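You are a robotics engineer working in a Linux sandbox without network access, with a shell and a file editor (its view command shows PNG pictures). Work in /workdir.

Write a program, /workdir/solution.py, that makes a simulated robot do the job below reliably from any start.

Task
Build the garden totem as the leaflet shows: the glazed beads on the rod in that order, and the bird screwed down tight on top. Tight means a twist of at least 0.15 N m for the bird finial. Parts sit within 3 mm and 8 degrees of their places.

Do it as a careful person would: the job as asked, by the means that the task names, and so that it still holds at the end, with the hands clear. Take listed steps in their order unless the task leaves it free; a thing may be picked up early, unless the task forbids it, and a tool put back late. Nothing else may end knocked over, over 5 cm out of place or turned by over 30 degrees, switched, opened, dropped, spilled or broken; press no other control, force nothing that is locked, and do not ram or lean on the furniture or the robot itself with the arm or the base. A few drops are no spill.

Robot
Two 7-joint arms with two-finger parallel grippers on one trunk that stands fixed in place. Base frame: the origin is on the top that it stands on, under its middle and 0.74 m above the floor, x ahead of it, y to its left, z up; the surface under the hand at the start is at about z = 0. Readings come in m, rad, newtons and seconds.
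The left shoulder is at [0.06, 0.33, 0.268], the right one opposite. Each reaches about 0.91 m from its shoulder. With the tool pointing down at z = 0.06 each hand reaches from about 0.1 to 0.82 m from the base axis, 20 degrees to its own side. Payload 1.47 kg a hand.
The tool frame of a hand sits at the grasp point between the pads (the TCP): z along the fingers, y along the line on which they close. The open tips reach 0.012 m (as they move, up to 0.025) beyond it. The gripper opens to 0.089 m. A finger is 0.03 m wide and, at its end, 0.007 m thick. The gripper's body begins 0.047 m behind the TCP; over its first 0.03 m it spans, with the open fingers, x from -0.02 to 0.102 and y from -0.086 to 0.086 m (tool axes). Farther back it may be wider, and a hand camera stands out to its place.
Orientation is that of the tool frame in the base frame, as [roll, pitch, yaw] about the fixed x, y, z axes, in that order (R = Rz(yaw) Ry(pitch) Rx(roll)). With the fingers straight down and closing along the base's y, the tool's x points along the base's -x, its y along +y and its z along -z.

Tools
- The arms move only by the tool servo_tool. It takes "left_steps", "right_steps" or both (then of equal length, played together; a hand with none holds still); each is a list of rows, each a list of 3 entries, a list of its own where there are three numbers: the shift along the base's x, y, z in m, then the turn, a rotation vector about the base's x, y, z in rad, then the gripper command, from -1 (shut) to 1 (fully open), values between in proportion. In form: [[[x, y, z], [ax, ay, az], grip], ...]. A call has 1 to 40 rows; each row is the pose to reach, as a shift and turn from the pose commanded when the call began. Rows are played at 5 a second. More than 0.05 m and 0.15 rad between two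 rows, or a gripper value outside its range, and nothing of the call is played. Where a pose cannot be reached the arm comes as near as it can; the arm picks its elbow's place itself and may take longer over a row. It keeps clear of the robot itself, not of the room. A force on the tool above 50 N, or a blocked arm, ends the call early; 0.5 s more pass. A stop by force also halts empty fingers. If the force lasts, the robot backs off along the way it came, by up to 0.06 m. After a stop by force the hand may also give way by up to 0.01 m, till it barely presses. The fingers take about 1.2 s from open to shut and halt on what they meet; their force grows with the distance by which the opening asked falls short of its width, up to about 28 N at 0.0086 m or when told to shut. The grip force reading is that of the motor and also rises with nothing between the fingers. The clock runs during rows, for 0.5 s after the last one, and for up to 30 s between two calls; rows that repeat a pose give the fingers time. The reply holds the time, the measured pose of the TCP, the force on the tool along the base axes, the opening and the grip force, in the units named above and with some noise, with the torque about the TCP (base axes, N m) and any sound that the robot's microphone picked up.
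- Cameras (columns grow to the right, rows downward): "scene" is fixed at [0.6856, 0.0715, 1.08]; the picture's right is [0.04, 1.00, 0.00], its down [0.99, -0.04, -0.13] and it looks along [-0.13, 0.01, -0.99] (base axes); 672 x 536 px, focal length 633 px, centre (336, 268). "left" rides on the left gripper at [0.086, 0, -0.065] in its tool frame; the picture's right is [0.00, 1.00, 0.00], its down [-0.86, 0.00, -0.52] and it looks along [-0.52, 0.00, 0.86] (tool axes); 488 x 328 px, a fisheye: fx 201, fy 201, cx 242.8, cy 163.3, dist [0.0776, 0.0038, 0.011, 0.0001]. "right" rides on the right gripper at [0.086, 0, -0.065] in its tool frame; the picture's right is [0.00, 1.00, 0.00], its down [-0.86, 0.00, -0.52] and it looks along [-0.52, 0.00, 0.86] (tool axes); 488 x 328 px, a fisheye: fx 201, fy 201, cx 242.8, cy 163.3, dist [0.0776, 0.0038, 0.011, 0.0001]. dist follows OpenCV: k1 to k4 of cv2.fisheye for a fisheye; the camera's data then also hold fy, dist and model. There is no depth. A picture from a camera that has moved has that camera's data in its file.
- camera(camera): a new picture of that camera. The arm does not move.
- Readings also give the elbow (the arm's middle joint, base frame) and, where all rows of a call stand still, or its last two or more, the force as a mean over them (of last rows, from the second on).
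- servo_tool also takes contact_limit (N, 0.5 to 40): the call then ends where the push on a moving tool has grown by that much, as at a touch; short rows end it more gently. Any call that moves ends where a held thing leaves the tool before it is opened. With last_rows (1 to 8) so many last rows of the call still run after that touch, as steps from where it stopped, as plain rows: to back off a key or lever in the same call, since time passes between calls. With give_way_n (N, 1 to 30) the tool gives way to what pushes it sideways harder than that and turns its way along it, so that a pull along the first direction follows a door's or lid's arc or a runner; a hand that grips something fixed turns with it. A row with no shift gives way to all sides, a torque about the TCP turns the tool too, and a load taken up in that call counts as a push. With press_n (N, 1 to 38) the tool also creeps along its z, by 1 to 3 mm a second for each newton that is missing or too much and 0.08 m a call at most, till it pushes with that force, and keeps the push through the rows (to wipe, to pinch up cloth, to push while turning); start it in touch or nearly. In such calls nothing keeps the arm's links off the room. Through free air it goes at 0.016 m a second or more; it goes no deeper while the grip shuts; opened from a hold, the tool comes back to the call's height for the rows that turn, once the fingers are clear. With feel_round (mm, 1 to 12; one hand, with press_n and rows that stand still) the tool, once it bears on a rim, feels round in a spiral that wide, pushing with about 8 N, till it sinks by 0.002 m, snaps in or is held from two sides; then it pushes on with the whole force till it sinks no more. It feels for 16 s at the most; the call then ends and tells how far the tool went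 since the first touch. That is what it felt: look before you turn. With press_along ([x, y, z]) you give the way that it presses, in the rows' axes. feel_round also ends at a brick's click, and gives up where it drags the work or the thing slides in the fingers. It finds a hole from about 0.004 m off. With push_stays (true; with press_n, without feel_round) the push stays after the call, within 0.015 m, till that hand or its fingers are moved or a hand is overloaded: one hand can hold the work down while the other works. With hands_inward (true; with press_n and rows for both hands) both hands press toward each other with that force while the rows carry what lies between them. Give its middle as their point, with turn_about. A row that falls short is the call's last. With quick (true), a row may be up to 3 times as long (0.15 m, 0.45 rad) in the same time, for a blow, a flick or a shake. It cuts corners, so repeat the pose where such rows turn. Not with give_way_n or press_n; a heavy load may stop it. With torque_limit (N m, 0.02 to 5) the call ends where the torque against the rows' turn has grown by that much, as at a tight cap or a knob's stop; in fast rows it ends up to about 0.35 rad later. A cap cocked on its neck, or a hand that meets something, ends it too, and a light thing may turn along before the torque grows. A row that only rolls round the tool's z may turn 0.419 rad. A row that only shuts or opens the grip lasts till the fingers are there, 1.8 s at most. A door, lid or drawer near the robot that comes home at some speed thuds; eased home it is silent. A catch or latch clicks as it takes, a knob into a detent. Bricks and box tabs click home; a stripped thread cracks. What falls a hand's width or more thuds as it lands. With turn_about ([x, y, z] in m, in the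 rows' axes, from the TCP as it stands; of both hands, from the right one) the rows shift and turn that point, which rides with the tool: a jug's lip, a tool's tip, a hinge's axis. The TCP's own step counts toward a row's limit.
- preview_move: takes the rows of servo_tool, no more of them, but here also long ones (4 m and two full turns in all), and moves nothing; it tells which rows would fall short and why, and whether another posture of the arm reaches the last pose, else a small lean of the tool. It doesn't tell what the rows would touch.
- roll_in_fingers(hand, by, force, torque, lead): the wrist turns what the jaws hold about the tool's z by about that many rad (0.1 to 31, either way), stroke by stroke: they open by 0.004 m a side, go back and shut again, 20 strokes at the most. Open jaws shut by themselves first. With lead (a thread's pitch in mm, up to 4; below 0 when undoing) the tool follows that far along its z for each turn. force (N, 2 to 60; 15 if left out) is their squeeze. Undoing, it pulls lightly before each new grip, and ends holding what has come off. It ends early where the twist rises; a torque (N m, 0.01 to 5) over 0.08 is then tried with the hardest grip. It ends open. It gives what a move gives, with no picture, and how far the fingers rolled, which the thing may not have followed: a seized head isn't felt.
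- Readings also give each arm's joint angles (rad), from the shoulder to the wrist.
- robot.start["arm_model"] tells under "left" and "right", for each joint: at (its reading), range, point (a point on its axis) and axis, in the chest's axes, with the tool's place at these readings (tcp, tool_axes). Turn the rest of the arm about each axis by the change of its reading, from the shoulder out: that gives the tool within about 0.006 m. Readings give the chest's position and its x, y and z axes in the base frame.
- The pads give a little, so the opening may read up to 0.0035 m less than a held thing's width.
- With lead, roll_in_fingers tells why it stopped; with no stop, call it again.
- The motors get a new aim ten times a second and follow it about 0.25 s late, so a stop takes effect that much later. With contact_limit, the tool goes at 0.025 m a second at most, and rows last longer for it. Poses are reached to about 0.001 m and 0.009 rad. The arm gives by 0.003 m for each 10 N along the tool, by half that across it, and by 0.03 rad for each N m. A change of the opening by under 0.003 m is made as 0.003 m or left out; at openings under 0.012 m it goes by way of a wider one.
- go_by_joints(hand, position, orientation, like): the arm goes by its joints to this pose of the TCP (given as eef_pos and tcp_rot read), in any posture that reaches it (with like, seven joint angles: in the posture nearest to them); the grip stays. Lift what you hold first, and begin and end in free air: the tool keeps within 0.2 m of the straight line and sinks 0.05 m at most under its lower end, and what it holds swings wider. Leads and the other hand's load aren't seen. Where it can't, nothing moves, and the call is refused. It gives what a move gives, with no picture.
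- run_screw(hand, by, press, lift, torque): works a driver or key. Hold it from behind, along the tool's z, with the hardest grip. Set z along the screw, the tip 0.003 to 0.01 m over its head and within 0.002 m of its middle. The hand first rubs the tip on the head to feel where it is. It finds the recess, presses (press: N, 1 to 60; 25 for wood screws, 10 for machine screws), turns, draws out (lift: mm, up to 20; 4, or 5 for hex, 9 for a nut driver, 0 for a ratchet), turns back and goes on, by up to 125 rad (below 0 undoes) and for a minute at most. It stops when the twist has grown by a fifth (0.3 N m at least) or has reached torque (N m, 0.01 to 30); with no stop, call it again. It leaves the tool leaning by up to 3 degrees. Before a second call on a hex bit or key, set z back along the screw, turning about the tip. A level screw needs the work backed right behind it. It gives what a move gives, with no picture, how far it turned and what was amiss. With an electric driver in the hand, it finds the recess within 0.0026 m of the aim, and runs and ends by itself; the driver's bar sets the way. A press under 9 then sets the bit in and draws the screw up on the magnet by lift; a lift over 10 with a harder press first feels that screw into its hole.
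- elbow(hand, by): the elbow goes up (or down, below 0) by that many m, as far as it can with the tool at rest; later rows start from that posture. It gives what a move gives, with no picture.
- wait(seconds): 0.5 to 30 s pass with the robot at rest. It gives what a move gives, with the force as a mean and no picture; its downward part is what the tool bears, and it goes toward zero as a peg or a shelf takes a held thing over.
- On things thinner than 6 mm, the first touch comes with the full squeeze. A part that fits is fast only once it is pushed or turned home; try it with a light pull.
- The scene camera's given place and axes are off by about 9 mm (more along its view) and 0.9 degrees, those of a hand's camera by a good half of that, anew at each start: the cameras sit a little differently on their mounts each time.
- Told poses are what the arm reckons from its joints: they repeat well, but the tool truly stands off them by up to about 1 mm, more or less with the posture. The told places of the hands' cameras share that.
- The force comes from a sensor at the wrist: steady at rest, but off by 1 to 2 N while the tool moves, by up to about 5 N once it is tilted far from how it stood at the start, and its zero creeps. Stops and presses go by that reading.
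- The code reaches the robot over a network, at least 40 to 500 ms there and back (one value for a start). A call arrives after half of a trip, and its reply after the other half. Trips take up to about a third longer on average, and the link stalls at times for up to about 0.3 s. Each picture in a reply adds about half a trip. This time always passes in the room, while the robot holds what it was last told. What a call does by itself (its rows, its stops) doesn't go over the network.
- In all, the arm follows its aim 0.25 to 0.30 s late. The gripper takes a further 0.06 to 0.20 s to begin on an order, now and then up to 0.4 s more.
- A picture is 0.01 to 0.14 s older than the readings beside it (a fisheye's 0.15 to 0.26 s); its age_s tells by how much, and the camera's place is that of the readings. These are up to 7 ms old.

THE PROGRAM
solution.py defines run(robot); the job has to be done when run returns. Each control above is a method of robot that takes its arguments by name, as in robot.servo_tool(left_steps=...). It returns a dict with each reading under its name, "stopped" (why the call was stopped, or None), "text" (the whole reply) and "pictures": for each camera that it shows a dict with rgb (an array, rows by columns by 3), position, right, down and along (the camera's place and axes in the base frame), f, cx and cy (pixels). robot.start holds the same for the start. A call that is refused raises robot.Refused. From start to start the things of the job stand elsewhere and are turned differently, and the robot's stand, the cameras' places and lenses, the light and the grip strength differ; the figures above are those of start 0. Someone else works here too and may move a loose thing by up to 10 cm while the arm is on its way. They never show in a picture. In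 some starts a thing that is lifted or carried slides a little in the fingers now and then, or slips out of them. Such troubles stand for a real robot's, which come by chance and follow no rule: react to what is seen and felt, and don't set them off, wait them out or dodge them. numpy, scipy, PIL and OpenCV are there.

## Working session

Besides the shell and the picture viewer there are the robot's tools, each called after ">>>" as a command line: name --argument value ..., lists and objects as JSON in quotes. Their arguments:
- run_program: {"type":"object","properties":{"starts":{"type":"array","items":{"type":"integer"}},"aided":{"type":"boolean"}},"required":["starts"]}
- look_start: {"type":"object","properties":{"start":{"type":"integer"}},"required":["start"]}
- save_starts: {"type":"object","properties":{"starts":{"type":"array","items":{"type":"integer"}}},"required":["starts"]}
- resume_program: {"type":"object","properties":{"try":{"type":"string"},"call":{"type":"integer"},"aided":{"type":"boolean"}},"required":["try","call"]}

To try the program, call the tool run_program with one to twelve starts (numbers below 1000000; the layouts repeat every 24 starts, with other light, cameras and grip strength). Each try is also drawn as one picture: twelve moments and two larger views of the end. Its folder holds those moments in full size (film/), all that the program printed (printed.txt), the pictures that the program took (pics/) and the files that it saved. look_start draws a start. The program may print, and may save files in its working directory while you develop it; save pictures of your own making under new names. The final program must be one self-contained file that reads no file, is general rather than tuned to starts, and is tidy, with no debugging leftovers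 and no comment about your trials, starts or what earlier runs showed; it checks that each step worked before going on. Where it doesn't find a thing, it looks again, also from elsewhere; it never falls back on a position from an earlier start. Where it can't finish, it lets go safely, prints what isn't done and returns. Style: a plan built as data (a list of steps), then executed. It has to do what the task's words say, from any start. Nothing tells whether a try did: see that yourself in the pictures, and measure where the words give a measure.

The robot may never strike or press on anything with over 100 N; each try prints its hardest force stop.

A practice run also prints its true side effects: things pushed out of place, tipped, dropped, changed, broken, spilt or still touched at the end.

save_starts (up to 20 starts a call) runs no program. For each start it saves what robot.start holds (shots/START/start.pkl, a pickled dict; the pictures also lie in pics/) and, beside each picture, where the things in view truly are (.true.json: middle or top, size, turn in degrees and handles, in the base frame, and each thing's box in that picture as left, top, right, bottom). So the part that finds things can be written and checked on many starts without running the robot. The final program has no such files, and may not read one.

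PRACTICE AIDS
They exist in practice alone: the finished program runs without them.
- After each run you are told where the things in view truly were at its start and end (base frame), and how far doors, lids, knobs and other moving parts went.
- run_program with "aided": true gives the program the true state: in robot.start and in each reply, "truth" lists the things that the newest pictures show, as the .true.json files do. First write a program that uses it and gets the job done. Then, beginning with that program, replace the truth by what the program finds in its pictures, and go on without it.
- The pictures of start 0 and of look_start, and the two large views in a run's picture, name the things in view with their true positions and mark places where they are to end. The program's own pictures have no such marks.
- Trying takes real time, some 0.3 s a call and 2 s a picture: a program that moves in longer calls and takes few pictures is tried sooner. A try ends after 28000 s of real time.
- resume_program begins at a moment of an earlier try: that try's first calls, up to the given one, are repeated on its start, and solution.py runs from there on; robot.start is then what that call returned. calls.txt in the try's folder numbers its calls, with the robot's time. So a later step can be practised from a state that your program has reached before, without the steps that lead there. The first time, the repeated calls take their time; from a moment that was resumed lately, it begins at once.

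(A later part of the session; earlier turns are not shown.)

```bash
cd /workdir && cat src/80_job.py
```

```text
# ---------------------------------------------------------------- the steps of the job

PITCH, THREAD = 1.25 * MM, 8.5 * MM         # the thread's pitch and length
TIGHT = 0.15                        # N m
# Where the rod is tried for the hole, one place after the other: along the fingers and across them.
TRIALS = np.array([(0, 0), (3, 0), (-3, 0), (0, 2.5), (0, -2.5), (6, 0), (-6, 0)]) * MM


class Job:
    """The steps that the plan is made of. Each checks its result and raises Trouble if it has not worked."""

    def __init__(self, robot):
        self.robot, self.room, readings = robot, Room(), dict(robot.start)
        left, right = self.arms = [Arm(robot, name, self.room, readings) for name in ("left", "right")]
        left.other, right.other = right, left
        self.scout = Scout(robot, self.room, self.arms)

    # ---- picking up and putting down

    def close_on(self, arm, name, grasp):
        """Slide the open fingers round a part and shut them."""
        arm.width, arm.way_out = grasp.width, [arm.pose]
        arm.ease(grasp.tool)
        arm.set_gap(0)
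        if abs(arm.gap - grasp.width) > 0.005:
            raise Trouble(f"the fingers did not close on the {name} as expected")
        arm.load, arm.held = name, grasp.held.shifted((grasp.tool.p - arm.pose.p) @ arm.pose.R * [1, 0, 1])

    def take(self, arm, name, grasps):
        """Pick a loose part up by the best of some grasps."""
        costs, postures = arm.best_postures([grasp.way() for grasp in grasps])
        grasp = grasps[arm.travel(postures, costs + [grasp.cost for grasp in grasps])]
        arm.set_gap(grasp.width + 2 * SLACK)
        view = arm.view()
        self.scout.note_parts([view])
        fit = Fit(SHAPES[name], grasp.part, [view], [MM, MM, MM, 0, 0, 0], (5, 2.5))
        moved = fit.quality < 0.25 or np.linalg.norm(fit.pose.p - grasp.part.p) > 0.008
        if moved or not clear_grasps(arm, name, [grasp]):
            raise Trouble(f"the {name} or its neighbours do not lie as they did")
        self.room.loose[name] = grasp.part
        self.close_on(arm, name, grasp)
        arm.withdraw()
        arm.check_hold()

    def take_by_any(self, name, grasps_for):
        """Pick a part up with whichever arm can; gives that arm, or None."""
        for arm in self.scout.arms_for(self.room.loose[name].p):
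            try:
                arm.other.park()
                self.take(arm, name, grasps_for(arm))
                return arm
            except OutOfReach:
                continue

    def put_down(self, arm):
        """Stand the held part on a free spot of the board."""
        name = arm.load
        arm.other.park()
        ways, postures, costs = resting_ways(arm, self.room.loose[name])
        above, down = ways[arm.travel(postures, costs)]
        arm.way_out = [above]
        arm.ease(down.shifted(0.03 * UP))
        arm.slide(down.shifted(-0.006 * UP), step=0.002, contact_limit=3)
        self.room.loose[name] = arm.pose @ arm.held
        arm.let_go(above)

    def move_aside(self, name):
        """Bring a part that lies awkwardly to a better place."""
        arm = self.take_by_any(name, lambda arm: clear_grasps(arm, name, all_grasps(name, self.room.loose[name])))
        if arm is None:
            raise Trouble(f"neither hand can get at the {name}")
        self.put_down(arm)

    def hand_over(self, giver):
        """Pass the bird, held by its socket, to the other hand, which takes it by its body."""
        taker = giver.other
        giver.travel(*meeting_postures(giver))
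        ways = taking_ways(giver.pose @ giver.held)
        _, facing, tool = taker.begin(ways, np.where(way_room(taker, ways) > 0.5 * TRAVEL_ROOM, 0, np.inf))
        taker.set_gap(0.05)
        views = [taker.view()]
        taker.slide(facing)
        views.append(taker.view())
        giver.check_hold()
        guesses = [giver.pose @ Pose([0, 0, 0], turn([0, pivot, 0])) @ giver.held for pivot in (0, -0.35, 0.35)]
        fit = max((Fit(SHAPES["bird"], guess, views, [0.005] * 3 + [0.15] * 3, (14, 8, 4, 2.5)) for guess in guesses),
                  key=lambda fit: fit.quality)
        if fit.worst < 0.45:
            raise Trouble("the bird is not to be made out in the fingers")
        grasp = max(body_grasps(fit.pose), key=lambda grasp: grasp.tool.R[:, 0] @ tool.R[:, 0])
        taker.slide(grasp.tool.backed(0.08))
        self.close_on(taker, "bird", grasp)
        taker.way_out = []
        giver.let_go(giver.pose.backed(0.12))
        taker.check_hold()
        giver.park()

    def fetch(self, name):
        """Get a part into a hand so that it can go on the rod; gives the arm."""
        for _ in range(4):
            pose = self.scout.locate(name)
            arm = self.take_by_any(name, lambda arm: useful_grasps(arm, name, pose))
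            if arm is None:
                self.move_aside(name)
            elif name != "bird" or pose.tilt <= STANDING:
                return arm
            else:
                self.hand_over(arm)
                if reaches_rod(arm.other):
                    return arm.other
                self.put_down(arm.other)
        raise Trouble(f"there is no grasp of the {name} that suits the rod")

    # ---- at the rod

    def face_rod(self, arm):
        """Bring the held part near the rod and see where the foot stands; gives the way onto the rod."""
        before = self.room.foot.p
        way = arm.begin(*rod_ways(arm, arm.load, arm.held, arm.width))
        if not self.scout.sight_foot(arm.view()):
            self.scout.seek_foot(arm)
        elif np.linalg.norm(self.room.foot.p - before) < 0.01:
            return way
        return arm.begin(*rod_ways(arm, arm.load, arm.held, arm.width))

    def set_on_rod(self, arm, depth):
        """Get the rod at least `depth` deep into the held part's hole; gives the wrench in free air.

        A touch beside the hole tells the level of the rod's top. Where the rod then meets the hole's rim, it pushes
        the part toward the middle, and the hand follows.
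        """
        name, way = arm.load, self.face_rod(arm)
        hover = Pose(over_rod(self.room, name), way[1].R @ arm.held.R) @ arm.held.inverse()
        across = hover.R[:, 1]
        arm.way_out = [hover, way[0]]
        arm.ease(hover.shifted(0.008 * across))
        idle = arm.wrench
        touched = arm.feel_down(hover.p[2] - HOVER - 0.008, idle, MM, 3)
        arm.check_hold()
        if not touched:
            raise Trouble(f"the {name} does not meet the rod")
        top = arm.pose.p[2]
        arm.held = arm.held.shifted((hover.p[2] - HOVER - top) * UP @ hover.R)
        for along, aside in TRIALS:
            start = hover.shifted(along * np.cross(UP, across) + aside * across + (top + 0.003 - hover.p[2]) * UP)
            arm.settle(arm.pose.shifted((start.p[2] - arm.pose.p[2]) * UP), start)
            for _ in range(5):
                arm.feel_down(top - depth - 0.003, idle, MM, 3)
                arm.check_hold()
                if arm.pose.p[2] < top - depth:
                    return idle
                if arm.pose.p[2] > top - 1.3 * MM and not arm.side_push(idle).any():
                    break
        raise Trouble(f"the {name} does not go onto the rod")

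    def lower(self, arm, idle):
        """Slide the held bead down the rod to its seat and let it go."""
        name = arm.load
        seated = self.room.seat(name)[2] - (arm.pose.R @ arm.held.p)[2]
        for _ in range(int((arm.pose.p[2] - seated) / 0.02) + 12):
            if arm.holds and arm.pose.p[2] > seated + 0.002:
                arm.feel_down(max(arm.pose.p[2] - 0.02, seated - MM), idle, 0.005, 6, righting=True)
        if arm.holds and arm.pose.p[2] > seated + 0.01:
            raise Trouble(f"the {name} sticks on the rod")
        self.room.stack.append(name)
        arm.let_go(arm.pose.backed(0.08))

    def confirm(self, name, views=()):
        """The pose of a part on the rod, from the views or else from new ones."""
        fit = views and self.scout.on_rod(name, views) or self.scout.on_rod(name, self.scout.side_views(name, 2))
        if not fit:
            self.room.stack.remove(name)
            raise Trouble(f"the {name} is not on the rod")
        self.room.loose.pop(name, None)
        return fit.pose

    def grip_on_rod(self, bird):
        """Bring a hand's open fingers round the bird where it sits, in line with the rod; gives the arm."""
        seat = self.room.seat("bird")
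        place = seat + np.clip(bird.p[2] - seat[2], 0, THREAD) * UP
        grasps = body_grasps(Pose(place, swing(bird.axis, UP) @ bird.R))
        for arm in self.scout.arms_for(seat):
            with suppress(OutOfReach):
                arm.other.park()
                above, tool = arm.begin([grasp.way() for grasp in grasps])
                arm.set_gap(OPEN)
                arm.width, arm.way_out = OPEN, [above]
                arm.ease(tool)
                return arm
        raise Trouble("neither hand can get at the bird on the rod")

    def run_down(self, arm):
        """Turn the bird on, stroke by stroke, till the twist rises; the fingers are left shut on it.

        The hand sinks with the thread. The bird draws it toward the rod's axis, and the next grip is taken there.
        """
        lowest = body_grasps(Pose(self.room.seat("bird")))[0].tool.p[2]
        place = arm.pose.p
        place[2] = np.clip(place[2], lowest, lowest + THREAD)
        for _ in range(22):
            arm.set_gap(OPEN)
            wrist = arm.chain.wrist_sense * arm.q[6]
            back = np.pi * np.floor((wrist + 2.6) / np.pi)
            arm.roll(-back)
            arm.settle(Pose(place, swing(arm.pose.axis, -UP) @ arm.pose.R))
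            arm.set_gap(0)
            if abs(arm.gap - BODY_WIDTH) > 0.006:
                raise Trouble("the fingers did not close on the bird as expected")
            gripped, angle = arm.pose.p, min(np.pi, 1.6 - wrist + back)
            sink = min(place[2] - lowest, PITCH * angle / (2 * np.pi))
            if arm.roll(angle, sink + 0.5 * MM, torque_limit=0.1):
                return
            place = np.r_[(gripped + arm.pose.p)[:2] / 2, place[2] - sink]
        raise Trouble("the bird turns without coming to a stop")

    def tighten(self, arm):
        """Run the bird down and pull it up to twice the twist that counts as tight.

        For the last part the hand presses down on the totem, so that the foot does not turn along.
        """
        arm.set_gap(OPEN)
        idle, twist = arm.wrench, 0.0
        self.run_down(arm)
        for _ in range(16):
            arm.roll(0.05, press_n=15, push_stays=True)
            twist = max(twist, (arm.wrench - idle)[1, 2])
            if twist > 2 * TIGHT:
                break
        arm.withdraw()
        if twist < 1.3 * TIGHT:
            raise Trouble(f"the bird takes a twist of only {twist:.2f} N m")

    # ---- the steps

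    def survey(self):
        self.scout.find_bench()
        self.scout.survey()

    def thread(self, name):
        views = []
        if name not in self.room.stack:
            arm = self.fetch(name)
            self.lower(arm, self.set_on_rod(arm, 0.005))
            views = [arm.view()]
        self.confirm(name, views)

    def screw_on_bird(self):
        if "bird" in self.room.stack:
            arm = self.grip_on_rod(self.confirm("bird"))
        else:
            arm = self.fetch("bird")
            idle = self.set_on_rod(arm, 0.0033)
            arm.feel_down(arm.pose.p[2] - 0.002, idle, MM, 3)
            self.room.stack.append("bird")
            arm.load, arm.width, arm.way_out = None, OPEN, [arm.pose.backed(0.075)]
        self.tighten(arm)
        if self.confirm("bird").p[2] > self.room.seat("bird")[2] + 0.003:
            raise Trouble("the bird sits too high")

    def clear_hands(self):
        for arm in self.arms:
            arm.park()

    def tidy(self):
        """Bring both hands into free air and empty them. A part that has fallen is sought under the hand."""
        for arm in self.arms:
            if arm.load:
                arm.rest(6)
            if arm.load and not arm.holds:
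                below = (arm.pose @ arm.held).p * [1, 1, 0]
                self.room.loose[arm.load] = Pose(below + 0.027 * UP)
                if np.linalg.norm(below - self.room.foot.p) < 0.015:
                    self.room.stack.append(arm.load)
                arm.load = None
            arm.withdraw()
        for arm in self.arms:
            if arm.load:
                self.put_down(arm)


# ---------------------------------------------------------------- the plan

BEADS = ["drum", "disc", "ball", "fluted", "cone", "barrel"]        # as the leaflet shows them, from the foot up
ATTEMPTS = 10


def build_plan(job):
    """The job as a list of steps: what each is for, its action and the action's arguments."""
    return ([("find the foot and the parts", job.survey)]
            + [(f"put the {name} bead on the rod", job.thread, name) for name in BEADS]
            + [("screw the bird down tight", job.screw_on_bird), ("take the hands away", job.clear_hands)])


def carry_out(job, purpose, action, *arguments):
    """Try a step till it has worked; tells whether it has."""
    for _ in range(ATTEMPTS):
        try:
            job.tidy()
            action(*arguments)
            return True
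        except (Trouble, job.robot.Refused) as trouble:
            print(f"Trouble in the step '{purpose}': {trouble}")
    return False


def run(robot):
    job = Job(robot)
    plan = build_plan(job)
    while plan and carry_out(job, *plan[0]):
        plan.pop(0)
    if plan and job.room.foot:
        carry_out(job, *plan[-1])
    for purpose, *_ in plan[:-1] or plan:
        print(f"Not done: {purpose}")
    if not plan:
        print("The totem is built and the bird is tight.")
```

```bash
cd /workdir && cat src/10_geometry.py src/20_things.py src/40_room.py src/70_scout.py
```

```text
from contextlib import suppress

import cv2
import numpy as np
from scipy.ndimage import map_coordinates
from scipy.sparse.csgraph import dijkstra
from scipy.spatial.transform import Rotation

UP = np.array([0.0, 0.0, 1.0])
MM = 0.001


class Trouble(Exception):
    """An attempt did not work; the step may be tried again."""


class OutOfReach(Trouble):
    """An arm has no posture or no clear way for what is asked; nothing has moved."""


# ---------------------------------------------------------------- geometry

def unit(v):
    v = np.asarray(v, float)
    return v / np.maximum(np.linalg.norm(v, axis=-1, keepdims=True), 1e-12)


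def turn(vector):
    return Rotation.from_rotvec(vector).as_matrix()


def turn_vector(matrix):
    return Rotation.from_matrix(matrix).as_rotvec()


def roll_pitch_yaw(R):
    yaw = np.arctan2(R[1, 0], R[0, 0])
    rest = turn(-yaw * UP) @ R
    return np.array([np.arctan2(-rest[1, 2], rest[1, 1]), np.arctan2(-rest[2, 0], rest[0, 0]), yaw])


def angle_between(a, b):
    return float(np.arccos(np.clip(unit(a) @ unit(b), -1, 1)))


def swing(a, b):
    """The shortest turn that takes direction a to direction b."""
    axis = np.cross(a, b)
    if np.linalg.norm(axis) < 1e-9:
        axis = np.cross(a, [0.36, 0.48, 0.8])
    return turn(unit(axis) * angle_between(a, b))


def grid(xs, ys, zs):
    return np.stack(np.meshgrid(xs, ys, zs), -1).reshape(-1, 3)


def spread_directions(count):
    """Directions spread evenly over the sphere."""
    z = 1 - 2 * (np.arange(count) + 0.5) / count
    angle = np.arange(count) * np.pi * (3 - np.sqrt(5))
    return np.c_[np.sqrt(1 - z * z) * np.cos(angle), np.sqrt(1 - z * z) * np.sin(angle), z]


def leaning(heading, lean):
    """Tool axes with the fingers leaning toward a heading; the camera is on the low side for lean > 0."""
    z = np.array([np.sin(lean) * np.cos(heading), np.sin(lean) * np.sin(heading), -np.cos(lean)])
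    y = np.array([-np.sin(heading), np.cos(heading), 0.0])
    return np.column_stack([np.cross(y, z), y, z])


class Pose:
    """A place p with axes R."""

    def __init__(self, p, R=np.eye(3)):
        self.p, self.R = np.array(p, float), np.array(R, float)

    def __matmul__(self, other):
        return Pose(self.p + self.R @ other.p, self.R @ other.R)

    def inverse(self):
        return Pose(-self.R.T @ self.p, self.R.T)

    def shifted(self, by):
        return Pose(self.p + by, self.R)

    def backed(self, distance):
        return self.shifted(-distance * self.axis)

    def outward(self, points):
        return np.asarray(points) @ self.R.T + self.p

    def inward(self, points):
        return (np.asarray(points) - self.p) @ self.R

    def toward(self, other, share):
        return Pose(self.p + share * (other.p - self.p), turn(share * turn_vector(other.R @ self.R.T)) @ self.R)

    @property
    def axis(self):
        return self.R[:, 2]

    @property
    def tilt(self):
        return angle_between(self.axis, UP)


# ---------------------------------------------------------------- the things of the job

class Turned:
    """A convex solid of revolution about z, from (height, radius) pairs in mm."""

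    def __init__(self, rings):
        self.z, self.r = np.array(rings, float).T * MM
        angle = np.linspace(0, 2 * np.pi, 48, endpoint=False)
        self.points = np.vstack([np.c_[r * np.cos(angle), r * np.sin(angle), np.full(48, z)]
                                 for z, r in zip(self.z, self.r)])

    def reach(self, directions):
        sideways = np.hypot(directions[:, 0], directions[:, 1])
        return (np.outer(directions[:, 2], self.z) + np.outer(sideways, self.r)).max(1)

    def gap(self, points):
        sideways, z = np.hypot(points[..., 0], points[..., 1]), points[..., 2]
        gap = np.maximum(self.z[0] - z, z - self.z[-1])
        for z0, r0, (out, up) in zip(self.z, self.r, unit(np.c_[np.diff(self.z), -np.diff(self.r)])):
            gap = np.maximum(gap, out * (sideways - r0) + up * (z - z0))
        return gap


class Ellipsoid:
    """An ellipsoid in the xz plane: middle and half axes in mm, nose-up pitch in degrees."""

    def __init__(self, x, z, pitch, half_axes):
        self.middle = np.array([x, 0, z]) * MM
        self.axes = turn([0, -np.radians(pitch), 0]) @ np.diag(half_axes) * MM
        self.points = self.middle + spread_directions(400) @ self.axes.T

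    def reach(self, directions):
        return directions @ self.middle + np.linalg.norm(directions @ self.axes, axis=1)

    def gap(self, points):
        local, half_axes = points - self.middle, np.linalg.norm(self.axes, axis=0)
        return np.maximum((np.linalg.norm(local @ np.linalg.inv(self.axes).T, axis=-1) - 1) * half_axes.min(),
                          np.linalg.norm(local, axis=-1) - half_axes.max())


class Shape:
    """A thing as convex solids, its glaze (an OpenCV hue band and least saturation) and the height it is widest at."""

    def __init__(self, solids, glaze, waist=0.0):
        self.solids, self.glaze, self.waist = solids, glaze, waist
        self.points = np.vstack([solid.points for solid in solids])
        self.height = np.ptp(self.points[:, 2])
        self.radius = np.hypot(self.points[:, 0], self.points[:, 1]).max()
        self.bound = np.linalg.norm(self.points, axis=1).max()

    def depth(self, R):
        """How far the shape reaches below its middle when it is turned by R."""
        return -(self.points @ R[2]).min()

    def gap(self, points):
        """At least how far points in the shape's own axes are from it."""
        gap = np.linalg.norm(points, axis=-1) - self.bound
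        near = gap < 0.03
        gap[near] = np.maximum(gap[near], np.minimum.reduce([solid.gap(points[near]) for solid in self.solids]))
        return gap


def bead(upper_rings, glaze):
    """A bead that is the same either way up."""
    return Shape([Turned([(-z, r) for z, r in upper_rings[::-1]] + upper_rings)], glaze)


SHAPES = {
    "drum": bead([(12, 27.8), (16, 26.6), (19, 24.4)], (100, 122, 70)),
    "disc": bead([(3, 29.1), (6, 28.4), (8, 26.3)], "grey"),
    "ball": bead([(4, 23.6), (10, 22.6), (15, 20.6), (18, 18.3), (20, 15)], (5, 14, 160)),
    "fluted": bead([(4, 27.5), (7, 26.5), (9, 24.3)], (30, 70, 65)),
    "cone": Shape([Turned([(-16.5, 23.3), (-14, 24.8), (-10, 25), (-4, 23.2), (5, 18.7), (16.5, 12.1)])],
                  (172, 4, 130), waist=-0.0105),
    "barrel": bead([(3, 17.7), (8, 17), (11, 15.7), (13, 13.5)], (17, 30, 165)),
    "lozenge": bead([(2, 25.3), (9, 20), (17, 11.6)], (126, 155, 70)),
    "bird": Shape([Turned([(-27, 13.6), (-25.5, 14.6), (-14.2, 14.6), (-12.7, 13.6)]),
                   Ellipsoid(-0.1, 1.2, 12.7, [23.7, 13, 13.9]),
                   Ellipsoid(15.7, 17.7, 0, [9.05, 9.05, 9.05]),
                   Ellipsoid(-24, 5, -29.2, [11.5, 6.6, 3.2])], (74, 98, 70)),
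}
CONE_ON_SIDE = 2.05                                     # the tilt of the cone when it has fallen over
FOOT = Shape([Turned([(12, 73.9), (37, 73.9), (39, 72.7)])], "grey")
BENCH = np.array([[-0.63, -0.645], [0.63, 0.185]])      # corners in the board's axes; furniture stands behind it
BOARD = np.array([0.31, 0.14, 0.012])                   # half length, half width, height
FOOT_RADIUS, FOOT_RIM, FOOT_TOP = 0.075, 0.042, 0.044   # the beads rest on a washer
ROD_RADIUS, ROD_TOP = 0.004, 0.228
LEAFLET = np.array([0.21, 0.0965, 0.265])               # half width, half depth, height; it faces its own +y
LEAFLET_SLOPE = np.array([0, -0.14, 0.265])             # from the sheet's lower edge to its upper edge
PARTS_TOP = 0.055                                       # loose parts lie below this height


# ---------------------------------------------------------------- what is where

def cylinder_gap(points, radius, low, high):
    """Distance from points to a cylinder about the z axis; negative inside."""
    side = np.hypot(points[..., 0], points[..., 1]) - radius
    end = np.maximum(low - points[..., 2], points[..., 2] - high)
    return np.hypot(np.maximum(side, 0), np.maximum(end, 0)) + np.minimum(np.maximum(side, end), 0)


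def box_gap(points, low, high):
    """Distance from points to a box along the axes; negative inside."""
    over = np.maximum(np.subtract(low, points), np.subtract(points, high))
    return np.linalg.norm(np.maximum(over, 0), axis=-1) + np.minimum(over.max(-1), 0)


class Room:
    """The places of all things. The board's y axis points to the bench's front edge."""

    def __init__(self):
        self.board = self.foot = self.leaflet = None
        self.back = -BENCH[0, 1]
        self.leaflet_doubt = 0.02
        self.loose = {}
        self.stack = []

    def seat(self, name):
        """Where the middle of a part sits on the rod."""
        below = self.stack[:self.stack.index(name)] if name in self.stack else self.stack
        return self.foot.p + UP * (FOOT_TOP + sum(SHAPES[n].height for n in below) + SHAPES[name].height / 2)

    def support(self, p, reach):
        """Height of the surface round a point, or None where the board's edge lies within reach of it."""
        outside = (np.abs(self.board.inward(p)[:2]) - BOARD[:2]).max()
        return None if abs(outside) < reach else 0.0 if outside > 0 else BOARD[2]

    def on_bench(self, p):
        return box_gap(self.board.inward(p)[..., :2], *BENCH) < 0.02

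    def ground_gap(self, points):
        """Distance to the table and the board."""
        half = BOARD + [3 * MM, 3 * MM, 0]
        return np.minimum(points[..., 2], box_gap(self.board.inward(points), -half, half))

    def totem_gap(self, points):
        local = points - self.foot.p
        gap = np.minimum(cylinder_gap(local, FOOT_RADIUS, 0, FOOT_RIM), cylinder_gap(local, ROD_RADIUS, 0, ROD_TOP))
        for name in self.stack:
            shape, local = SHAPES[name], points - self.seat(name)
            gap = np.minimum(gap, cylinder_gap(local, shape.radius, -0.03, 0.037) if name == "bird" else shape.gap(local))
        return gap

    def leaflet_gap(self, points):
        local = self.leaflet.inward(points)
        before = (local - LEAFLET * [0, 1, 0]) @ unit(np.cross(LEAFLET_SLOPE, [1, 0, 0]))
        return np.maximum(box_gap(local, -LEAFLET, LEAFLET), np.maximum(before, 0))

    def furniture_gap(self, points):
        """Distance to the leaflet and to what stands behind the bench."""
        return np.minimum(self.leaflet_gap(points) - self.leaflet_doubt, self.board.inward(points)[..., 1] + self.back)

    def parts_gap(self, points, skip=None):
        """Distance to the loose parts, less an allowance for how well they are known."""
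        gap = np.ones(points.shape[:-1])
        for name, pose in self.loose.items():
            if name != skip:
                gap = np.minimum(gap, SHAPES[name].gap(pose.inward(points)) - 3 * MM)
        return gap

    def hidden(self, eyes, target, clearance=0.0):
        """From which places the leaflet or the totem is in the way of a look at the target."""
        line = target + np.linspace(0, 1, 60)[:, None] * (np.asarray(eyes)[..., None, :] - target)
        return np.minimum(self.leaflet_gap(line), self.totem_gap(line)).min(-1) <= clearance


# ---------------------------------------------------------------- looking about

class Scout:
    """Keeps the room's places true to what the cameras show."""

    def __init__(self, robot, room, arms):
        self.robot, self.room, self.arms = robot, room, arms
        self.scene = Camera(robot, "scene")

    def arms_for(self, place):
        """Both arms, the one that is better placed for a point first."""
        return sorted(self.arms, key=lambda arm: abs(np.linalg.norm((place - arm.chain.shoulder)[:2]) - 0.42))

    def look(self, arm, target, distance, slant, unlike=()):
        """A picture of a target, about `slant` off the plumb line, from another side than the views in `unlike`."""
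        arm.other.park()
        lean = slant - angle_between(GAZE, UP)
        headings, steeper, farther = grid(np.arange(16) * np.pi / 8, [-0.5, -0.25, 0, 0.25], [0, 0.4]).T
        turns = np.array([leaning(heading, lean + more) for heading, more in zip(headings, steeper)])
        eyes = target - distance * (1 + farther[:, None]) * (turns @ GAZE)
        costs, postures = arm.best_postures([[Pose(eye - R @ EYE, R)] for eye, R in zip(eyes, turns)])
        costs += 2 * np.abs(steeper) + 3 * farther
        if np.linalg.norm((target - self.room.foot.p)[:2]) > FOOT_RADIUS:
            costs += 4 * self.room.hidden(eyes, target + 0.01 * UP, 0.0) + self.room.hidden(eyes, target, 0.02)
        for view in unlike:
            costs += 5 * np.maximum(unit(eyes - target) @ unit(view.pose.p - target) - 0.5, 0)
        costs[arm.free_room(postures) < TRAVEL_ROOM] = np.inf
        arm.travel(postures, costs)
        return arm.view()

    def find_bench(self):
        """Find the board, the leaflet and the foot roughly. The robot stands on the bench's deep side."""
        room, cameras = self.room, [self.scene] + [arm.camera for arm in self.arms]
        views = [View(self.robot.start["pictures"][camera.name], camera) for camera in cameras]
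        for again in range(3):
            if again:
                for arm in self.arms:
                    arm.shift(0.06 * UP)
                views += [camera.view() for camera in cameras]
            board, board_seen = find_rim("board", views, flat_pose(0.5, 0, 0), (0.25, 0.35, np.pi / 2), 0.035, 0.012)
            room.board = board @ flat_pose(0, 0, np.pi * (board.inward([0, 0, 0])[1] > 0))
            room.leaflet, leaflet_seen = find_rim("leaflet", views, room.board @ flat_pose(0, -0.3, 0),
                                                  (0.15, 0.08, 0.3), 0.02, 0.012)
            if self.find_foot(views) and board_seen > 0.6 and leaflet_seen > 0.3:
                break
        else:
            raise Trouble("the board, the foot or the leaflet is not to be seen")
        room.back = max(-BENCH[0, 1], *(0.085 - room.board.inward(arm.chain.shoulder)[1] for arm in self.arms))
        self.note_parts(views)
        for arm in self.arms:
            if arm.pose.p[2] < 0.3:
                arm.shift((0.3 - arm.pose.p[2]) * UP)

    def find_foot(self, views):
        foot, seen = find_rim("foot", views, self.room.board, (0.25, 0.12, 0), 0.02, 0.012)
        if seen > 0.4:
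            self.room.foot = Pose(foot.p)
        return seen > 0.4

    def note_parts(self, views):
        """Note the loose parts that are new in the views, or gone from their places and seen elsewhere."""
        room = self.room
        for name in set(SHAPES) - set(room.stack) - {arm.load for arm in self.arms}:
            if name in room.loose:
                points = room.loose[name].p + 0.012 * CIRCLE
                clear = [view for view in views
                         if view.shows(view.pixels(points)).all() and not room.hidden(view.pose.p, points[0])]
                if not clear or any(view.finds(SHAPES[name].glaze, points).mean() > 0.3 for view in clear):
                    continue
            places = likely_places(name, views, room)
            if places:
                room.loose[name] = Pose(places[0])

    def calibrate(self, arm):
        """Learn where a hand's camera truly sits, from looks at the foot and the beads round it."""
        room, views = self.room, []
        for distance, slant in ((0.36, 0.55), (0.24, 0.8), (0.42, 0.3), (0.22, 0.9), (0.3, 0.7)):
            try:
                views.append(self.look(arm, room.foot.p + 0.04 * UP, distance, slant, views))
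            except OutOfReach:
                continue
        if len(views) < 3 or not self.find_foot(views):
            raise Trouble(f"the {arm.name} camera gets too few looks at the foot")
        marks = fit_mount(arm.camera, views, [(FOOT, room.foot)], (16, 10, 6, 4))
        room.foot = marks[0][1]
        self.note_parts(views)
        for name in (name for name in room.loose if name != "bird"):
            fit = standing_fit(name, views, crossing(name, views, room.loose[name].p, room), room)
            if fit.quality > 0.4 and room.support(fit.pose.p, fit.shape.radius) is not None:
                marks.append((fit.shape, fit.pose))
        room.foot = arm.camera.foot = fit_mount(arm.camera, views, marks, (4, 3, 2.5))[0][1]
        if Fit(FOOT, room.foot, views, [MM, MM, 0, 0, 0, 0], (2.5,)).quality < 0.5:
            raise Trouble(f"the {arm.name} camera's pictures do not agree")
        return views

    def survey(self):
        """Calibrate both hand cameras, and find the board and the leaflet exactly."""
        room = self.room
        for arm in sorted(self.arms, key=lambda arm: np.linalg.norm(arm.pose.p - room.foot.p)):
            arm.park()
        self.note_parts([self.scene.view()])
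        views = [view for arm in self.arms for view in self.calibrate(arm)]
        room.board = find_rim("board", views, room.board, (0.04, 0.02, 0.04), 0.01, 0.004)[0]
        room.leaflet = find_rim("leaflet", views, room.leaflet, (0.04, 0.03, 0.06), 0.012, 0.005)[0]
        room.leaflet_doubt = 0.01

    def look_by_any(self, target, distance, slant, unlike=()):
        for arm in self.arms_for(target):
            try:
                return self.look(arm, target, distance, slant, unlike)
            except OutOfReach:
                continue

    def search(self, name):
        """Places to try for a part: where it was seen last, then what ever more looks over the bench show."""
        room = self.room
        if name in room.loose:
            yield room.loose[name].p
        for arm in self.arms:
            arm.park()
        yield from likely_places(name, [self.scene.view()], room)[:2]
        for x, y in ((-0.2, 0), (0.2, 0), (-0.45, 0), (0.45, 0), (0, -0.12), (-0.4, -0.35), (0.4, -0.35), (0, -0.5)):
            view = self.look_by_any(room.board.outward([x, y, 0]), 0.4, 0.4)
            if view:
                yield from likely_places(name, [view], room)[:2]

    def examine(self, name, place):
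        """The pose of a part near a place, from close looks; also brings its neighbours up to date."""
        room, views, unseen = self.room, [], 0
        while len(views) < 4 and unseen < 2:
            view = self.look_by_any(place, 0.19, 0.85, views[-2:])
            if view is None:
                break
            views.append(view)
            self.note_parts([view])
            near = [p for p in likely_places(name, [view], room) if np.linalg.norm(p - place) < 0.15]
            place, unseen = near[0] if near else place, unseen + (not near)
            fit = resting_fit(name, views[-2:], place, room) if len(views) > 1 else None
            if fit and fit.worst > 0.4:
                for other, pose in room.loose.items():
                    if other != name and np.linalg.norm(pose.p - place) < 0.17:
                        beside = resting_fit(other, views[-2:], pose.p, room)
                        room.loose[other] = beside.pose if beside.worst > 0.3 else pose
                return fit.pose

    def locate(self, name):
        for place in self.search(name):
            pose = self.examine(name, place)
            if pose:
                self.room.loose[name] = pose
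                return pose
        raise Trouble(f"the {name} is nowhere to be seen")

    def sight_foot(self, view):
        """Bring the foot's place up to date by a view; tells whether the view shows it well enough."""
        fit, camera = Fit(FOOT, self.room.foot, [view], [0.004, 0.004, 0, 0, 0, 0], (8, 4, 2.5)), view.camera
        if fit.quality > 0.4:
            moved = np.linalg.norm(fit.pose.p - camera.foot.p) > 0.003
            self.room.foot = camera.foot = camera.foot.toward(fit.pose, 1.0 if moved else 0.4)
        return fit.quality > 0.4

    def seek_foot(self, arm):
        """Look for the foot with one arm's camera, from one side after the other."""
        views = []
        for _ in range(3):
            views.append(self.look(arm, self.room.foot.p + 0.04 * UP, 0.34, 0.6, views))
            if self.sight_foot(views[-1]) or (self.find_foot(views[-1:]) and self.sight_foot(views[-1])):
                return
        raise Trouble("the foot is not to be seen")

    def on_rod(self, name, views):
        """The fit of a part at its seat on the rod, if the views show it about there."""
        seat, bird = self.room.seat(name), name == "bird"
        guesses = [Pose(seat + 0.004 * UP, turn(k * np.pi / 6 * UP)) for k in range(12)] if bird else [Pose(seat)]
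        fit = max((Fit(SHAPES[name], guess, views, [2 * MM, 2 * MM, 0.005, 0.02, 0.02, 0.3 * bird], (10, 5, 2.5))
                   for guess in guesses), key=lambda fit: fit.quality)
        if fit.quality > 0.3 and np.linalg.norm((fit.pose.p - seat)[:2]) < 0.006:
            return fit

    def side_views(self, name, count):
        """Pictures of a part's seat on the rod, from different sides."""
        views = []
        for _ in range(count):
            view = self.look_by_any(self.room.seat(name), 0.22, 1.1, views)
            if view is None:
                raise Trouble("there is no way to look at the totem")
            self.sight_foot(view)
            views.append(view)
        return views
```

```bash
cd /workdir && cat src/75_grasps.py src/37_parts.py src/35_survey.py
```

```text
# ---------------------------------------------------------------- ways to hold a part

HOVER = 0.012                       # height over the rod's top from which a part is put on
HEADINGS = np.arange(24) * np.pi / 12
LEANS = np.radians([-90, -75, -60, -45, -30, -15, 0, 15, 26, 33, 40, 50, 60, 75, 90])
PAD_MARGINS = {0.012: 0.0, 0.009: 0.3, 0.0065: 0.7, 0.0047: 1.2, 0.0036: 1.8}      # contact to pad's rim: cost
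SOCKET_WIDTH, BODY_WIDTH = 0.029, 0.026
STANDING = 0.5                      # a bird that tilts by more than this lies


class Grasp:
    """A pose of the tool round a part. Grasps of one `family` differ only in how deep they take the part."""

    def __init__(self, part, tool, width, cost, family):
        self.part, self.tool, self.width, self.cost, self.family = part, tool, width, cost, family
        self.held = tool.inverse() @ part

    def way(self):
        """From above, at right angles to the line on which the fingers close."""
        across = self.tool.R[:, 1]
        return [self.tool.shifted(0.075 * unit(UP - across * across[2])), self.tool]

    def reversed(self):
        """The same pinch with the camera on the other side."""
        return Grasp(self.part, self.tool @ flat_pose(0, 0, np.pi), self.width, self.cost, ("reversed", self.family))


def pinches(part, point, axes, width, family):
    """Grasps that pinch a point of a part, with the pads' low corners reaching less and less far past it.

    The low corners are those that are low as the part lies, or those that will be low once it stands.
    """
    R = part.R @ axes
    if R[2, 2] > -0.4 or abs(R[2, 1]) > 0.6:
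        return []
    low_sides = {round(np.clip(-frame[2, 0] / 0.25, -1, 1), 1) for frame in (R, axes)}
    return [Grasp(part, Pose(part.outward(point) - R @ [side * (PAD - margin), 0, finger_tip(width) - margin], R),
                  width, cost + 3 * R[2, 1] ** 2 + 1 + R[2, 2], family)
            for side in low_sides for margin, cost in PAD_MARGINS.items()]


def spins(name, pose):
    """All poses that a bead looks the same in, beginning with its y axis level."""
    level = unit(np.cross(UP, pose.axis)) if abs(pose.axis[2]) < 0.9999 else pose.R[:, 1]
    R = np.column_stack([np.cross(level, pose.axis), level, pose.axis])
    flips = [R] if SHAPES[name].waist else [R, R @ turn([0, np.pi, 0])]
    return [Pose(pose.p, flip @ turn(heading * UP)) for flip in flips for heading in HEADINGS]


def waist_grasps(name, pose):
    shape = SHAPES[name]
    leans = LEANS + np.pi * (name == "cone" and pose.tilt > 2.6)
    return [grasp for k, part in enumerate(spins(name, pose)) for lean in leans
            for grasp in pinches(part, shape.waist * UP, leaning(0, lean), 2 * shape.radius, (k, lean))]


def end_grasps(name, pose):
    """Grasps by the two ends, for a part that lies on its side."""
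    point, width = ([-0.009, 0, -0.006], 0.042) if name == "bird" else ([0, 0, 0], SHAPES[name].height)
    return [grasp for flip in (-1, 1) for heading in HEADINGS
            for grasp in pinches(pose, point, turn(heading * UP) @ turn([flip * np.pi / 2, 0, 0]), width,
                                 ("ends", flip, heading))]


def socket_grasps(pose, pitches=(0.0, 0.3, 0.6)):
    """Grasps of the lying bird by its socket, the camera at the socket's end; a pitch leans the hand off the body."""
    grasps = []
    for roll in HEADINGS:
        for pitch in pitches:
            R = pose.R @ turn(roll * UP) @ leaning(0, np.pi / 2 + pitch)
            for margin, cost in ((0.009, 0.0), (0.006, 0.8), (0.0035, 1.6)):
                contact = [-0.009 + 0.002 * pitch, 0, finger_tip(SOCKET_WIDTH) - margin + 0.003 * pitch]
                tool = Pose(pose.outward([0, 0, -0.0205]) - R @ contact, R)
                if R[2, 2] < -0.6:
                    grasps.append(Grasp(pose, tool, SOCKET_WIDTH, cost + 3 * abs(pitch) + 6 * R[2, 1] ** 2, (roll, pitch)))
    return grasps


def body_grasps(pose):
    """The two grasps of the bird from over its back, in which it is screwed on."""
    return [Grasp(pose, pose @ Pose((finger_tip(BODY_WIDTH) - 0.009) * UP, leaning(heading, 0)), BODY_WIDTH, 0.0, heading)
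            for heading in (0, np.pi)]


def all_grasps(name, pose):
    """Every way to hold a part, whatever can be done with it then."""
    if name != "bird":
        return waist_grasps(name, pose) + end_grasps(name, pose)
    by_socket = socket_grasps(pose, (-0.45, -0.25, 0.0, 0.3, 0.6))
    return by_socket + [grasp.reversed() for grasp in by_socket] + body_grasps(pose) + end_grasps(name, pose)


def tool_arrays(poses):
    return np.array([pose.p for pose in poses]), np.array([pose.R for pose in poses])


def clear_grasps(arm, name, grasps):
    """The best grasp of each family at which the hand touches nothing else."""
    best = {}
    for width in {grasp.width for grasp in grasps}:
        alike = [grasp for grasp in grasps if grasp.width == width]
        ground, others = arm.hand_room(*tool_arrays([grasp.tool for grasp in alike]), [width, width + 2 * SLACK], name)
        for grasp, below, beside in zip(alike, ground, others):
            grasp.cost += 300 * max(0.004 - below, 0) + 120 * max(0.015 - beside, 0)
            if below > 1.2 * MM and beside > 0 and grasp.cost < best.get(grasp.family, (np.inf,))[0]:
                best[grasp.family] = grasp.cost, grasp
    return [grasp for _, grasp in best.values()]


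def passes_rod(arm, name, held, width):
    """Whether a bead that is held like this can go down to its seat with the hand clear of the rod and the stack."""
    room = arm.room
    seat = room.seat(name)
    tool = Pose(seat) @ held.inverse()
    rod = tool.inward(seat + np.linspace(0, ROD_TOP - seat[2], 40)[:, None] * UP)
    hand = tool.outward(np.vstack([HAND_POINTS, finger_points(width), finger_points(width + 2 * SLACK)]))
    return tool.axis[2] < 0.15 and palm_gap(rod).min() > ROD_RADIUS + 3 * MM and room.totem_gap(hand).min() > 0.7 * MM


def over_rod(room, name, height=HOVER):
    return room.foot.p + UP * (ROD_TOP + SHAPES[name].height / 2 + height)


def rod_ways(arm, name, held, width):
    """Ways onto the rod from all sides: a place to look from, over the rod, at the seat, and away; with costs."""
    room, ways = arm.room, []
    for heading in HEADINGS:
        hover, seated = (Pose(p, turn(heading * UP)) @ held.inverse() for p in (over_rod(room, name), room.seat(name)))
        back = 0.025 * UP - 0.08 * (hover.R @ GAZE) * [1, 1, 0]
        ways.append([hover.shifted(back), hover, seated, seated.backed(0.08)])
    beside = np.minimum(*(arm.hand_room(*tool_arrays([way[k] for way in ways]), [width + 2 * SLACK], name)[1]
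                          for k in (2, 3)))
    return ways, np.where(beside > 0.005, 100 * np.maximum(0.03 - beside, 0), np.inf)


def reaches_rod(arm):
    """Whether an arm can set the bird on the rod."""
    ways, extra = rod_ways(arm, "bird", body_grasps(Pose([0, 0, 0]))[0].held, BODY_WIDTH)
    return bool(np.isfinite(arm.best_postures(ways)[0] + extra).any())


def threading_grasps(arm, name, pose):
    """The grasps of a bead in which this arm can also put it on the rod."""
    grasps, passing, costs = [], {}, {}
    for grasp in waist_grasps(name, pose):
        key = (grasp.family[1], *np.round(grasp.held.p, 3))
        if key not in passing:
            passing[key] = passes_rod(arm, name, grasp.held, grasp.width)
        if passing[key]:
            grasps.append(grasp)
    grasps = clear_grasps(arm, name, grasps)
    for grasp in grasps:
        lean = grasp.family[1]
        if lean not in costs:
            ways, extra = rod_ways(arm, name, grasp.held, grasp.width)
            costs[lean] = (arm.best_postures(ways)[0] + extra).min()
        grasp.cost += 0.5 * costs[lean]
    return grasps


def useful_grasps(arm, name, pose):
    """The grasps that lead on to the rod. For a lying bird they lead to the other hand first."""
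    if name != "bird":
        return threading_grasps(arm, name, pose)
    if pose.tilt > STANDING:
        return clear_grasps(arm, name, socket_grasps(pose))
    return clear_grasps(arm, name, body_grasps(pose)) if reaches_rod(arm) else []


def lies_handy(arms, name, pose):
    """Whether one of the arms has a useful grasp of a part that lies like this."""
    return any(np.isfinite(arm.best_postures([grasp.way() for grasp in useful_grasps(arm, name, pose)])[0]).any()
               for arm in arms)


def resting_ways(arm, lay):
    """Ways to put the held part down on a free spot of the board, upright if it can be; with postures and costs."""
    room, name, shape = arm.room, arm.load, SHAPES[arm.load]
    spots = room.board.outward(grid(np.arange(-0.24, 0.25, 0.04), [-0.09, -0.03, 0.03, 0.09], [BOARD[2]]))
    free = np.minimum.reduce([room.parts_gap(spots + 0.015 * UP), room.totem_gap(spots), room.leaflet_gap(spots) - 0.06])
    stretch = np.abs([np.linalg.norm((spots - a.chain.shoulder)[:, :2], axis=1) - 0.44 for a in (arm, arm.other)])
    spot_costs = 60 * np.maximum(0.09 - free, 0) + np.dot([20, 60], np.maximum(stretch - 0.14, 0)) + stretch.sum(0)
    spot_costs[free < shape.bound + 0.005] = np.inf
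    ways, costs = [], []
    on_side = [(turn([0, angle, 0]), 6.0) for angle in (-CONE_ON_SIDE, CONE_ON_SIDE) if name == "cone"]
    for R, cost in [(np.eye(3), 0.0), (lay.R, 4.0)] + on_side:
        tool = Pose(shape.depth(R) * UP, R) @ arm.held.inverse()
        lift = max(1.5 * MM - tool.outward(np.vstack([HAND_POINTS, finger_points(arm.width)]))[:, 2].min(), 0)
        for k in np.argsort(spot_costs)[:20]:
            for heading in HEADINGS[::2]:
                down = Pose(spots[k] + lift * UP, turn(heading * UP)) @ tool
                ways.append([down.shifted(0.075 * UP), down])
                costs.append(cost + spot_costs[k] + 700 * lift)
    ground, others = arm.hand_room(*tool_arrays([way[1] for way in ways]), [arm.width + 2 * SLACK], name)
    reach, postures = arm.best_postures(ways)
    costs, handy = np.where((ground > 0) & (others > 0.01), reach + costs, np.inf), {}
    for k in np.argsort(costs)[:np.isfinite(costs).sum()]:
        part = ways[k][1] @ arm.held
        key = tuple(np.round([*part.p, *part.axis], 2))
        if key not in handy and len(handy) < 30 and sum(handy.values()) < 2:
            handy[key] = lies_handy((arm, arm.other), name, part)
        costs[k] += 0 if handy.get(key) else 12
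    return ways, postures, costs


def taking_ways(bird):
    """Ways to take the bird from the other hand: two poses to look at it from, then the grasp."""
    return [[(grasp.tool @ flat_pose(0, 0, roll)).backed(0.11), grasp.tool.backed(0.11), grasp.tool]
            for grasp in body_grasps(bird) for roll in (-1.1, 1.1)]


def way_room(arm, ways):
    """Least distance of the hand from the things of the room at the poses of each way."""
    return np.min([arm.hand_room(*tool_arrays(poses), [0.05], "bird") for poses in zip(*ways)], axis=(0, 1))


def meeting_postures(giver):
    """Postures of the giver in which the other hand can take the bird by its body; with costs."""
    taker, room, random = giver.other, giver.room, giver.random
    gives, takes = [], []
    while len(gives) < 500:
        place = room.board.outward(random.uniform([-0.3, -0.1, 0.13], [0.3, 0.1, 0.26]))
        toward = place - giver.chain.shoulder
        heading = np.arctan2(toward[1], toward[0]) + random.uniform(-1.5, 1.5)
        give = Pose(place, leaning(heading, random.uniform(0.3, 1.5)) @ turn(random.uniform(-0.5, 0.5) * UP))
        if room.totem_gap(place[None])[0] > 0.09:
            takes.append(taking_ways(give @ giver.held)[len(gives) % 4])
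            gives.append([give, give.backed(0.12)])
    give_costs, postures = giver.best_postures(gives)
    near = np.minimum.reduce([giver.free_room(postures), way_room(giver, gives), way_room(taker, takes)])
    costs = give_costs + taker.best_postures(takes)[0] + [8 * way[0].p[2] for way in gives]
    return postures, np.where(near > TRAVEL_ROOM, costs, np.inf)


# ---------------------------------------------------------------- finding the parts in pictures

def sightings(view, name, room):
    """Patches with a part's glaze and about its size: where each lies, and how well it suits."""
    shape, eye = SHAPES[name], view.pose.p
    mask = view.mask("white" if shape.glaze == "grey" else shape.glaze)
    mask = cv2.morphologyEx(mask, cv2.MORPH_OPEN, np.ones((3, 3), np.uint8))
    found = []
    for contour in cv2.findContours(mask, cv2.RETR_LIST, cv2.CHAIN_APPROX_NONE)[0]:
        if len(contour) < 20 or cv2.contourArea(contour, oriented=True) > 0:
            continue
        rays = view.rays(contour[:, 0].astype(float))
        frame = swing(UP, rays.mean(0))
        rays = rays @ frame
        flat = (rays[:, :2] / np.maximum(rays[:, 2:], 0.1)).astype(np.float32)
        middle, sides, _ = cv2.minAreaRect(flat)
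        place = view.on_level(view.pixels_of_rays(frame @ np.r_[middle, 1]), 0.027)
        distance = np.linalg.norm(place - eye)
        length, width = (np.sort(sides)[::-1] + 1 / view.focal[0]) * distance
        fill = cv2.contourArea(flat) / max(sides[0] * sides[1], 1e-9)
        size = length / (shape.radius + shape.bound)
        if (0.65 < size < 1.35 and width > 0.45 * max(length, shape.height) and fill > 0.4
                and room.on_bench(place) and not room.hidden(eye, place)):
            found.append((place, fill * (1.2 - 2 * abs(size - 1)) / (0.5 + distance)))
    return found


def likely_places(name, views, room):
    """Where a part may lie by the views, the likeliest place first."""
    left, places = [s for view in views for s in sightings(view, name, room)], []
    while left:
        points, scores = (np.array(column) for column in zip(*left))
        near = np.linalg.norm(points[:, None] - points, axis=-1) < 0.035
        group = near[np.argmax(near @ scores)]
        places.append(np.average(points[group], axis=0, weights=scores[group] ** 3))
        left = [sighting for sighting, taken in zip(left, group) if not taken]
    return places


def crossing(name, views, about, room):
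    """Where the sight lines to a part cross, near an expected place."""
    weights, pulls = 0.003 * np.eye(3), 0.003 * about
    for view in views:
        places = [place for place, _ in sightings(view, name, room) if np.linalg.norm(place - about) < 0.04]
        if places:
            line = unit(places[0] - view.pose.p)
            across = np.eye(3) - np.outer(line, line)
            weights, pulls = weights + across, pulls + across @ places[0]
    return np.linalg.solve(weights, pulls)


def resting_turns(name):
    """The ways a part may have come to rest, roughly."""
    headings = turn(np.arange(12)[:, None] * np.pi / 6 * UP)
    if name == "bird":
        return [heading @ turn([roll, 0, 0]) for heading in headings for roll in (-np.pi / 2, 0, np.pi / 2)]
    turns = [np.eye(3)] + list(headings[::2] @ turn([0.4, 0, 0]))
    if name == "cone":
        return turns + list(headings @ turn([CONE_ON_SIDE, 0, 0])) + [turn([np.pi, 0, 0])]
    return turns + list(headings[:6] @ turn([np.pi / 2, 0, 0]))


def standing_fit(name, views, place, room, searches=(8, 4, 2.5)):
    """The fit of a bead that stands on the table or the board."""
    shape = SHAPES[name]
    level = room.support(place, 0.0) + shape.height / 2
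    return Fit(shape, Pose([*place[:2], level]), views, [0.01, 0.01, 0.0005, 0, 0, 0], searches)


def resting_fit(name, views, about, room):
    """The best fit of a loose part near a place, however it lies."""
    shape, place = SHAPES[name], crossing(name, views, about, room)
    spreads = [0.01, 0.01, 0.01, 0.3, 0.3, 0.3 if name == "bird" else 0]
    rough = [Fit(shape, Pose(place, R), views, spreads, (9, 5)) for R in resting_turns(name)]
    rough.sort(key=lambda fit: -fit.quality)
    best = max((Fit(shape, fit.pose, views, spreads, (5, 3, 2.5)) for fit in rough[:3]), key=lambda fit: fit.quality)
    if name != "bird":
        standing = standing_fit(name, views, best.pose.p, room)
        level_ground = room.support(best.pose.p, shape.radius) is not None
        if standing.quality > (0.85 if level_ground and abs(best.pose.axis[2]) > 0.8 else 0.97) * best.quality:
            return standing
    return best


def fit_mount(camera, views, marks, searches):
    """Fit a camera's mount together with the places of marks (shape and pose pairs); gives the marks anew."""
    def changed(change):
        shifts = np.c_[change[6:].reshape(-1, 2), np.zeros(len(marks))]
        return nudged(camera.mount, change[:6]), [(s, pose.shifted(by)) for (s, pose), by in zip(marks, shifts)]

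    def misses(change):
        mount, moved = changed(change)
        drift = np.r_[mount.p, turn_vector(mount.R)] / spreads[:6]
        return np.concatenate([0.3 * drift] + [e.misses(*mark, mount) for mark, row in zip(moved, edges) for e in row])

    spreads = np.array([0.005, 0.005, 0.008, 0.01, 0.01, 0.01] + [0.01] * 2 * len(marks))
    for search in searches:
        edges = [[Edges(view, shape, pose, search) for view in views] for shape, pose in marks]
        edges = [[e for e in row if len(e.normals) > 0.3 * e.expected] for row in edges]
        camera.mount, marks = changed(least_change(misses, spreads, scale=search / 5))
    return marks


# ---------------------------------------------------------------- finding the board, the leaflet and the foot

def flat_pose(x, y, yaw):
    return Pose([x, y, 0], turn([0, 0, yaw]))


def rectangle_rim(middle, half_a, half_b):
    """Points round a rectangle, and the outward direction at each."""
    points, outward = [], []
    for out, along in ((half_a, half_b), (half_b, half_a)):
        share = np.linspace(-0.88, 0.88, int(np.linalg.norm(along) / 0.02))[:, None]
        for side in (-1, 1):
            points.append(middle + side * np.array(out) + share * along)
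            outward.append(np.tile(side * unit(out), (len(share), 1)))
    return np.vstack(points), np.vstack(outward)


CIRCLE = np.c_[np.cos(np.arange(24) * np.pi / 12), np.sin(np.arange(24) * np.pi / 12), np.zeros(24)]
RIMS = {   # rim points, outward directions, what lies inside the rim, what lies outside it
    "board": (*rectangle_rim(UP * BOARD[2], BOARD * [1, 0, 0], BOARD * [0, 1, 0]), "board", "wood"),
    "leaflet": (*rectangle_rim(LEAFLET * [0, 1, 0] + LEAFLET_SLOPE / 2, LEAFLET * [1, 0, 0], LEAFLET_SLOPE / 2),
                "white", "bench"),
    "foot": (CIRCLE * FOOT_RADIUS + UP * 0.03, CIRCLE, "stone", "board"),
}


def find_rim(name, views, about, spans, step, finest):
    """Search a grid of places round a pose, ever finer, for a thing's rim; gives its pose and the rim's share seen."""
    rim, outward, inner, outer = RIMS[name]
    arm = np.abs(rim[:, 0]).max()
    while True:
        steps = np.array([step, step, 1.5 * step / arm])
        counts = np.ceil(np.array(spans) / steps - 1e-6)
        places = grid(*[np.arange(-n, n + 1) * size for n, size in zip(counts, steps)])
        turns = about.R @ turn(places[:, 2:] * UP)
        middles = about.outward(places * [1, 1, 0])[:, None]
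        inside, outside = (middles + (rim + side * max(0.8 * step, finest) * outward) @ turns.transpose(0, 2, 1)
                           for side in (-1, 1))
        score = sum((view.finds(inner, inside) & view.finds(outer, outside)).mean(1) for view in views)
        best = places[np.argmax(score)]
        near = (np.abs(places - best) <= 2.1 * steps).all(1) & (score >= 0.95 * score.max())
        about = about @ flat_pose(*places[near].mean(0))
        if step < 0.6 * finest:
            return about, score.max()
        spans, step = 1.5 * steps * (counts > 0), step / 2
```

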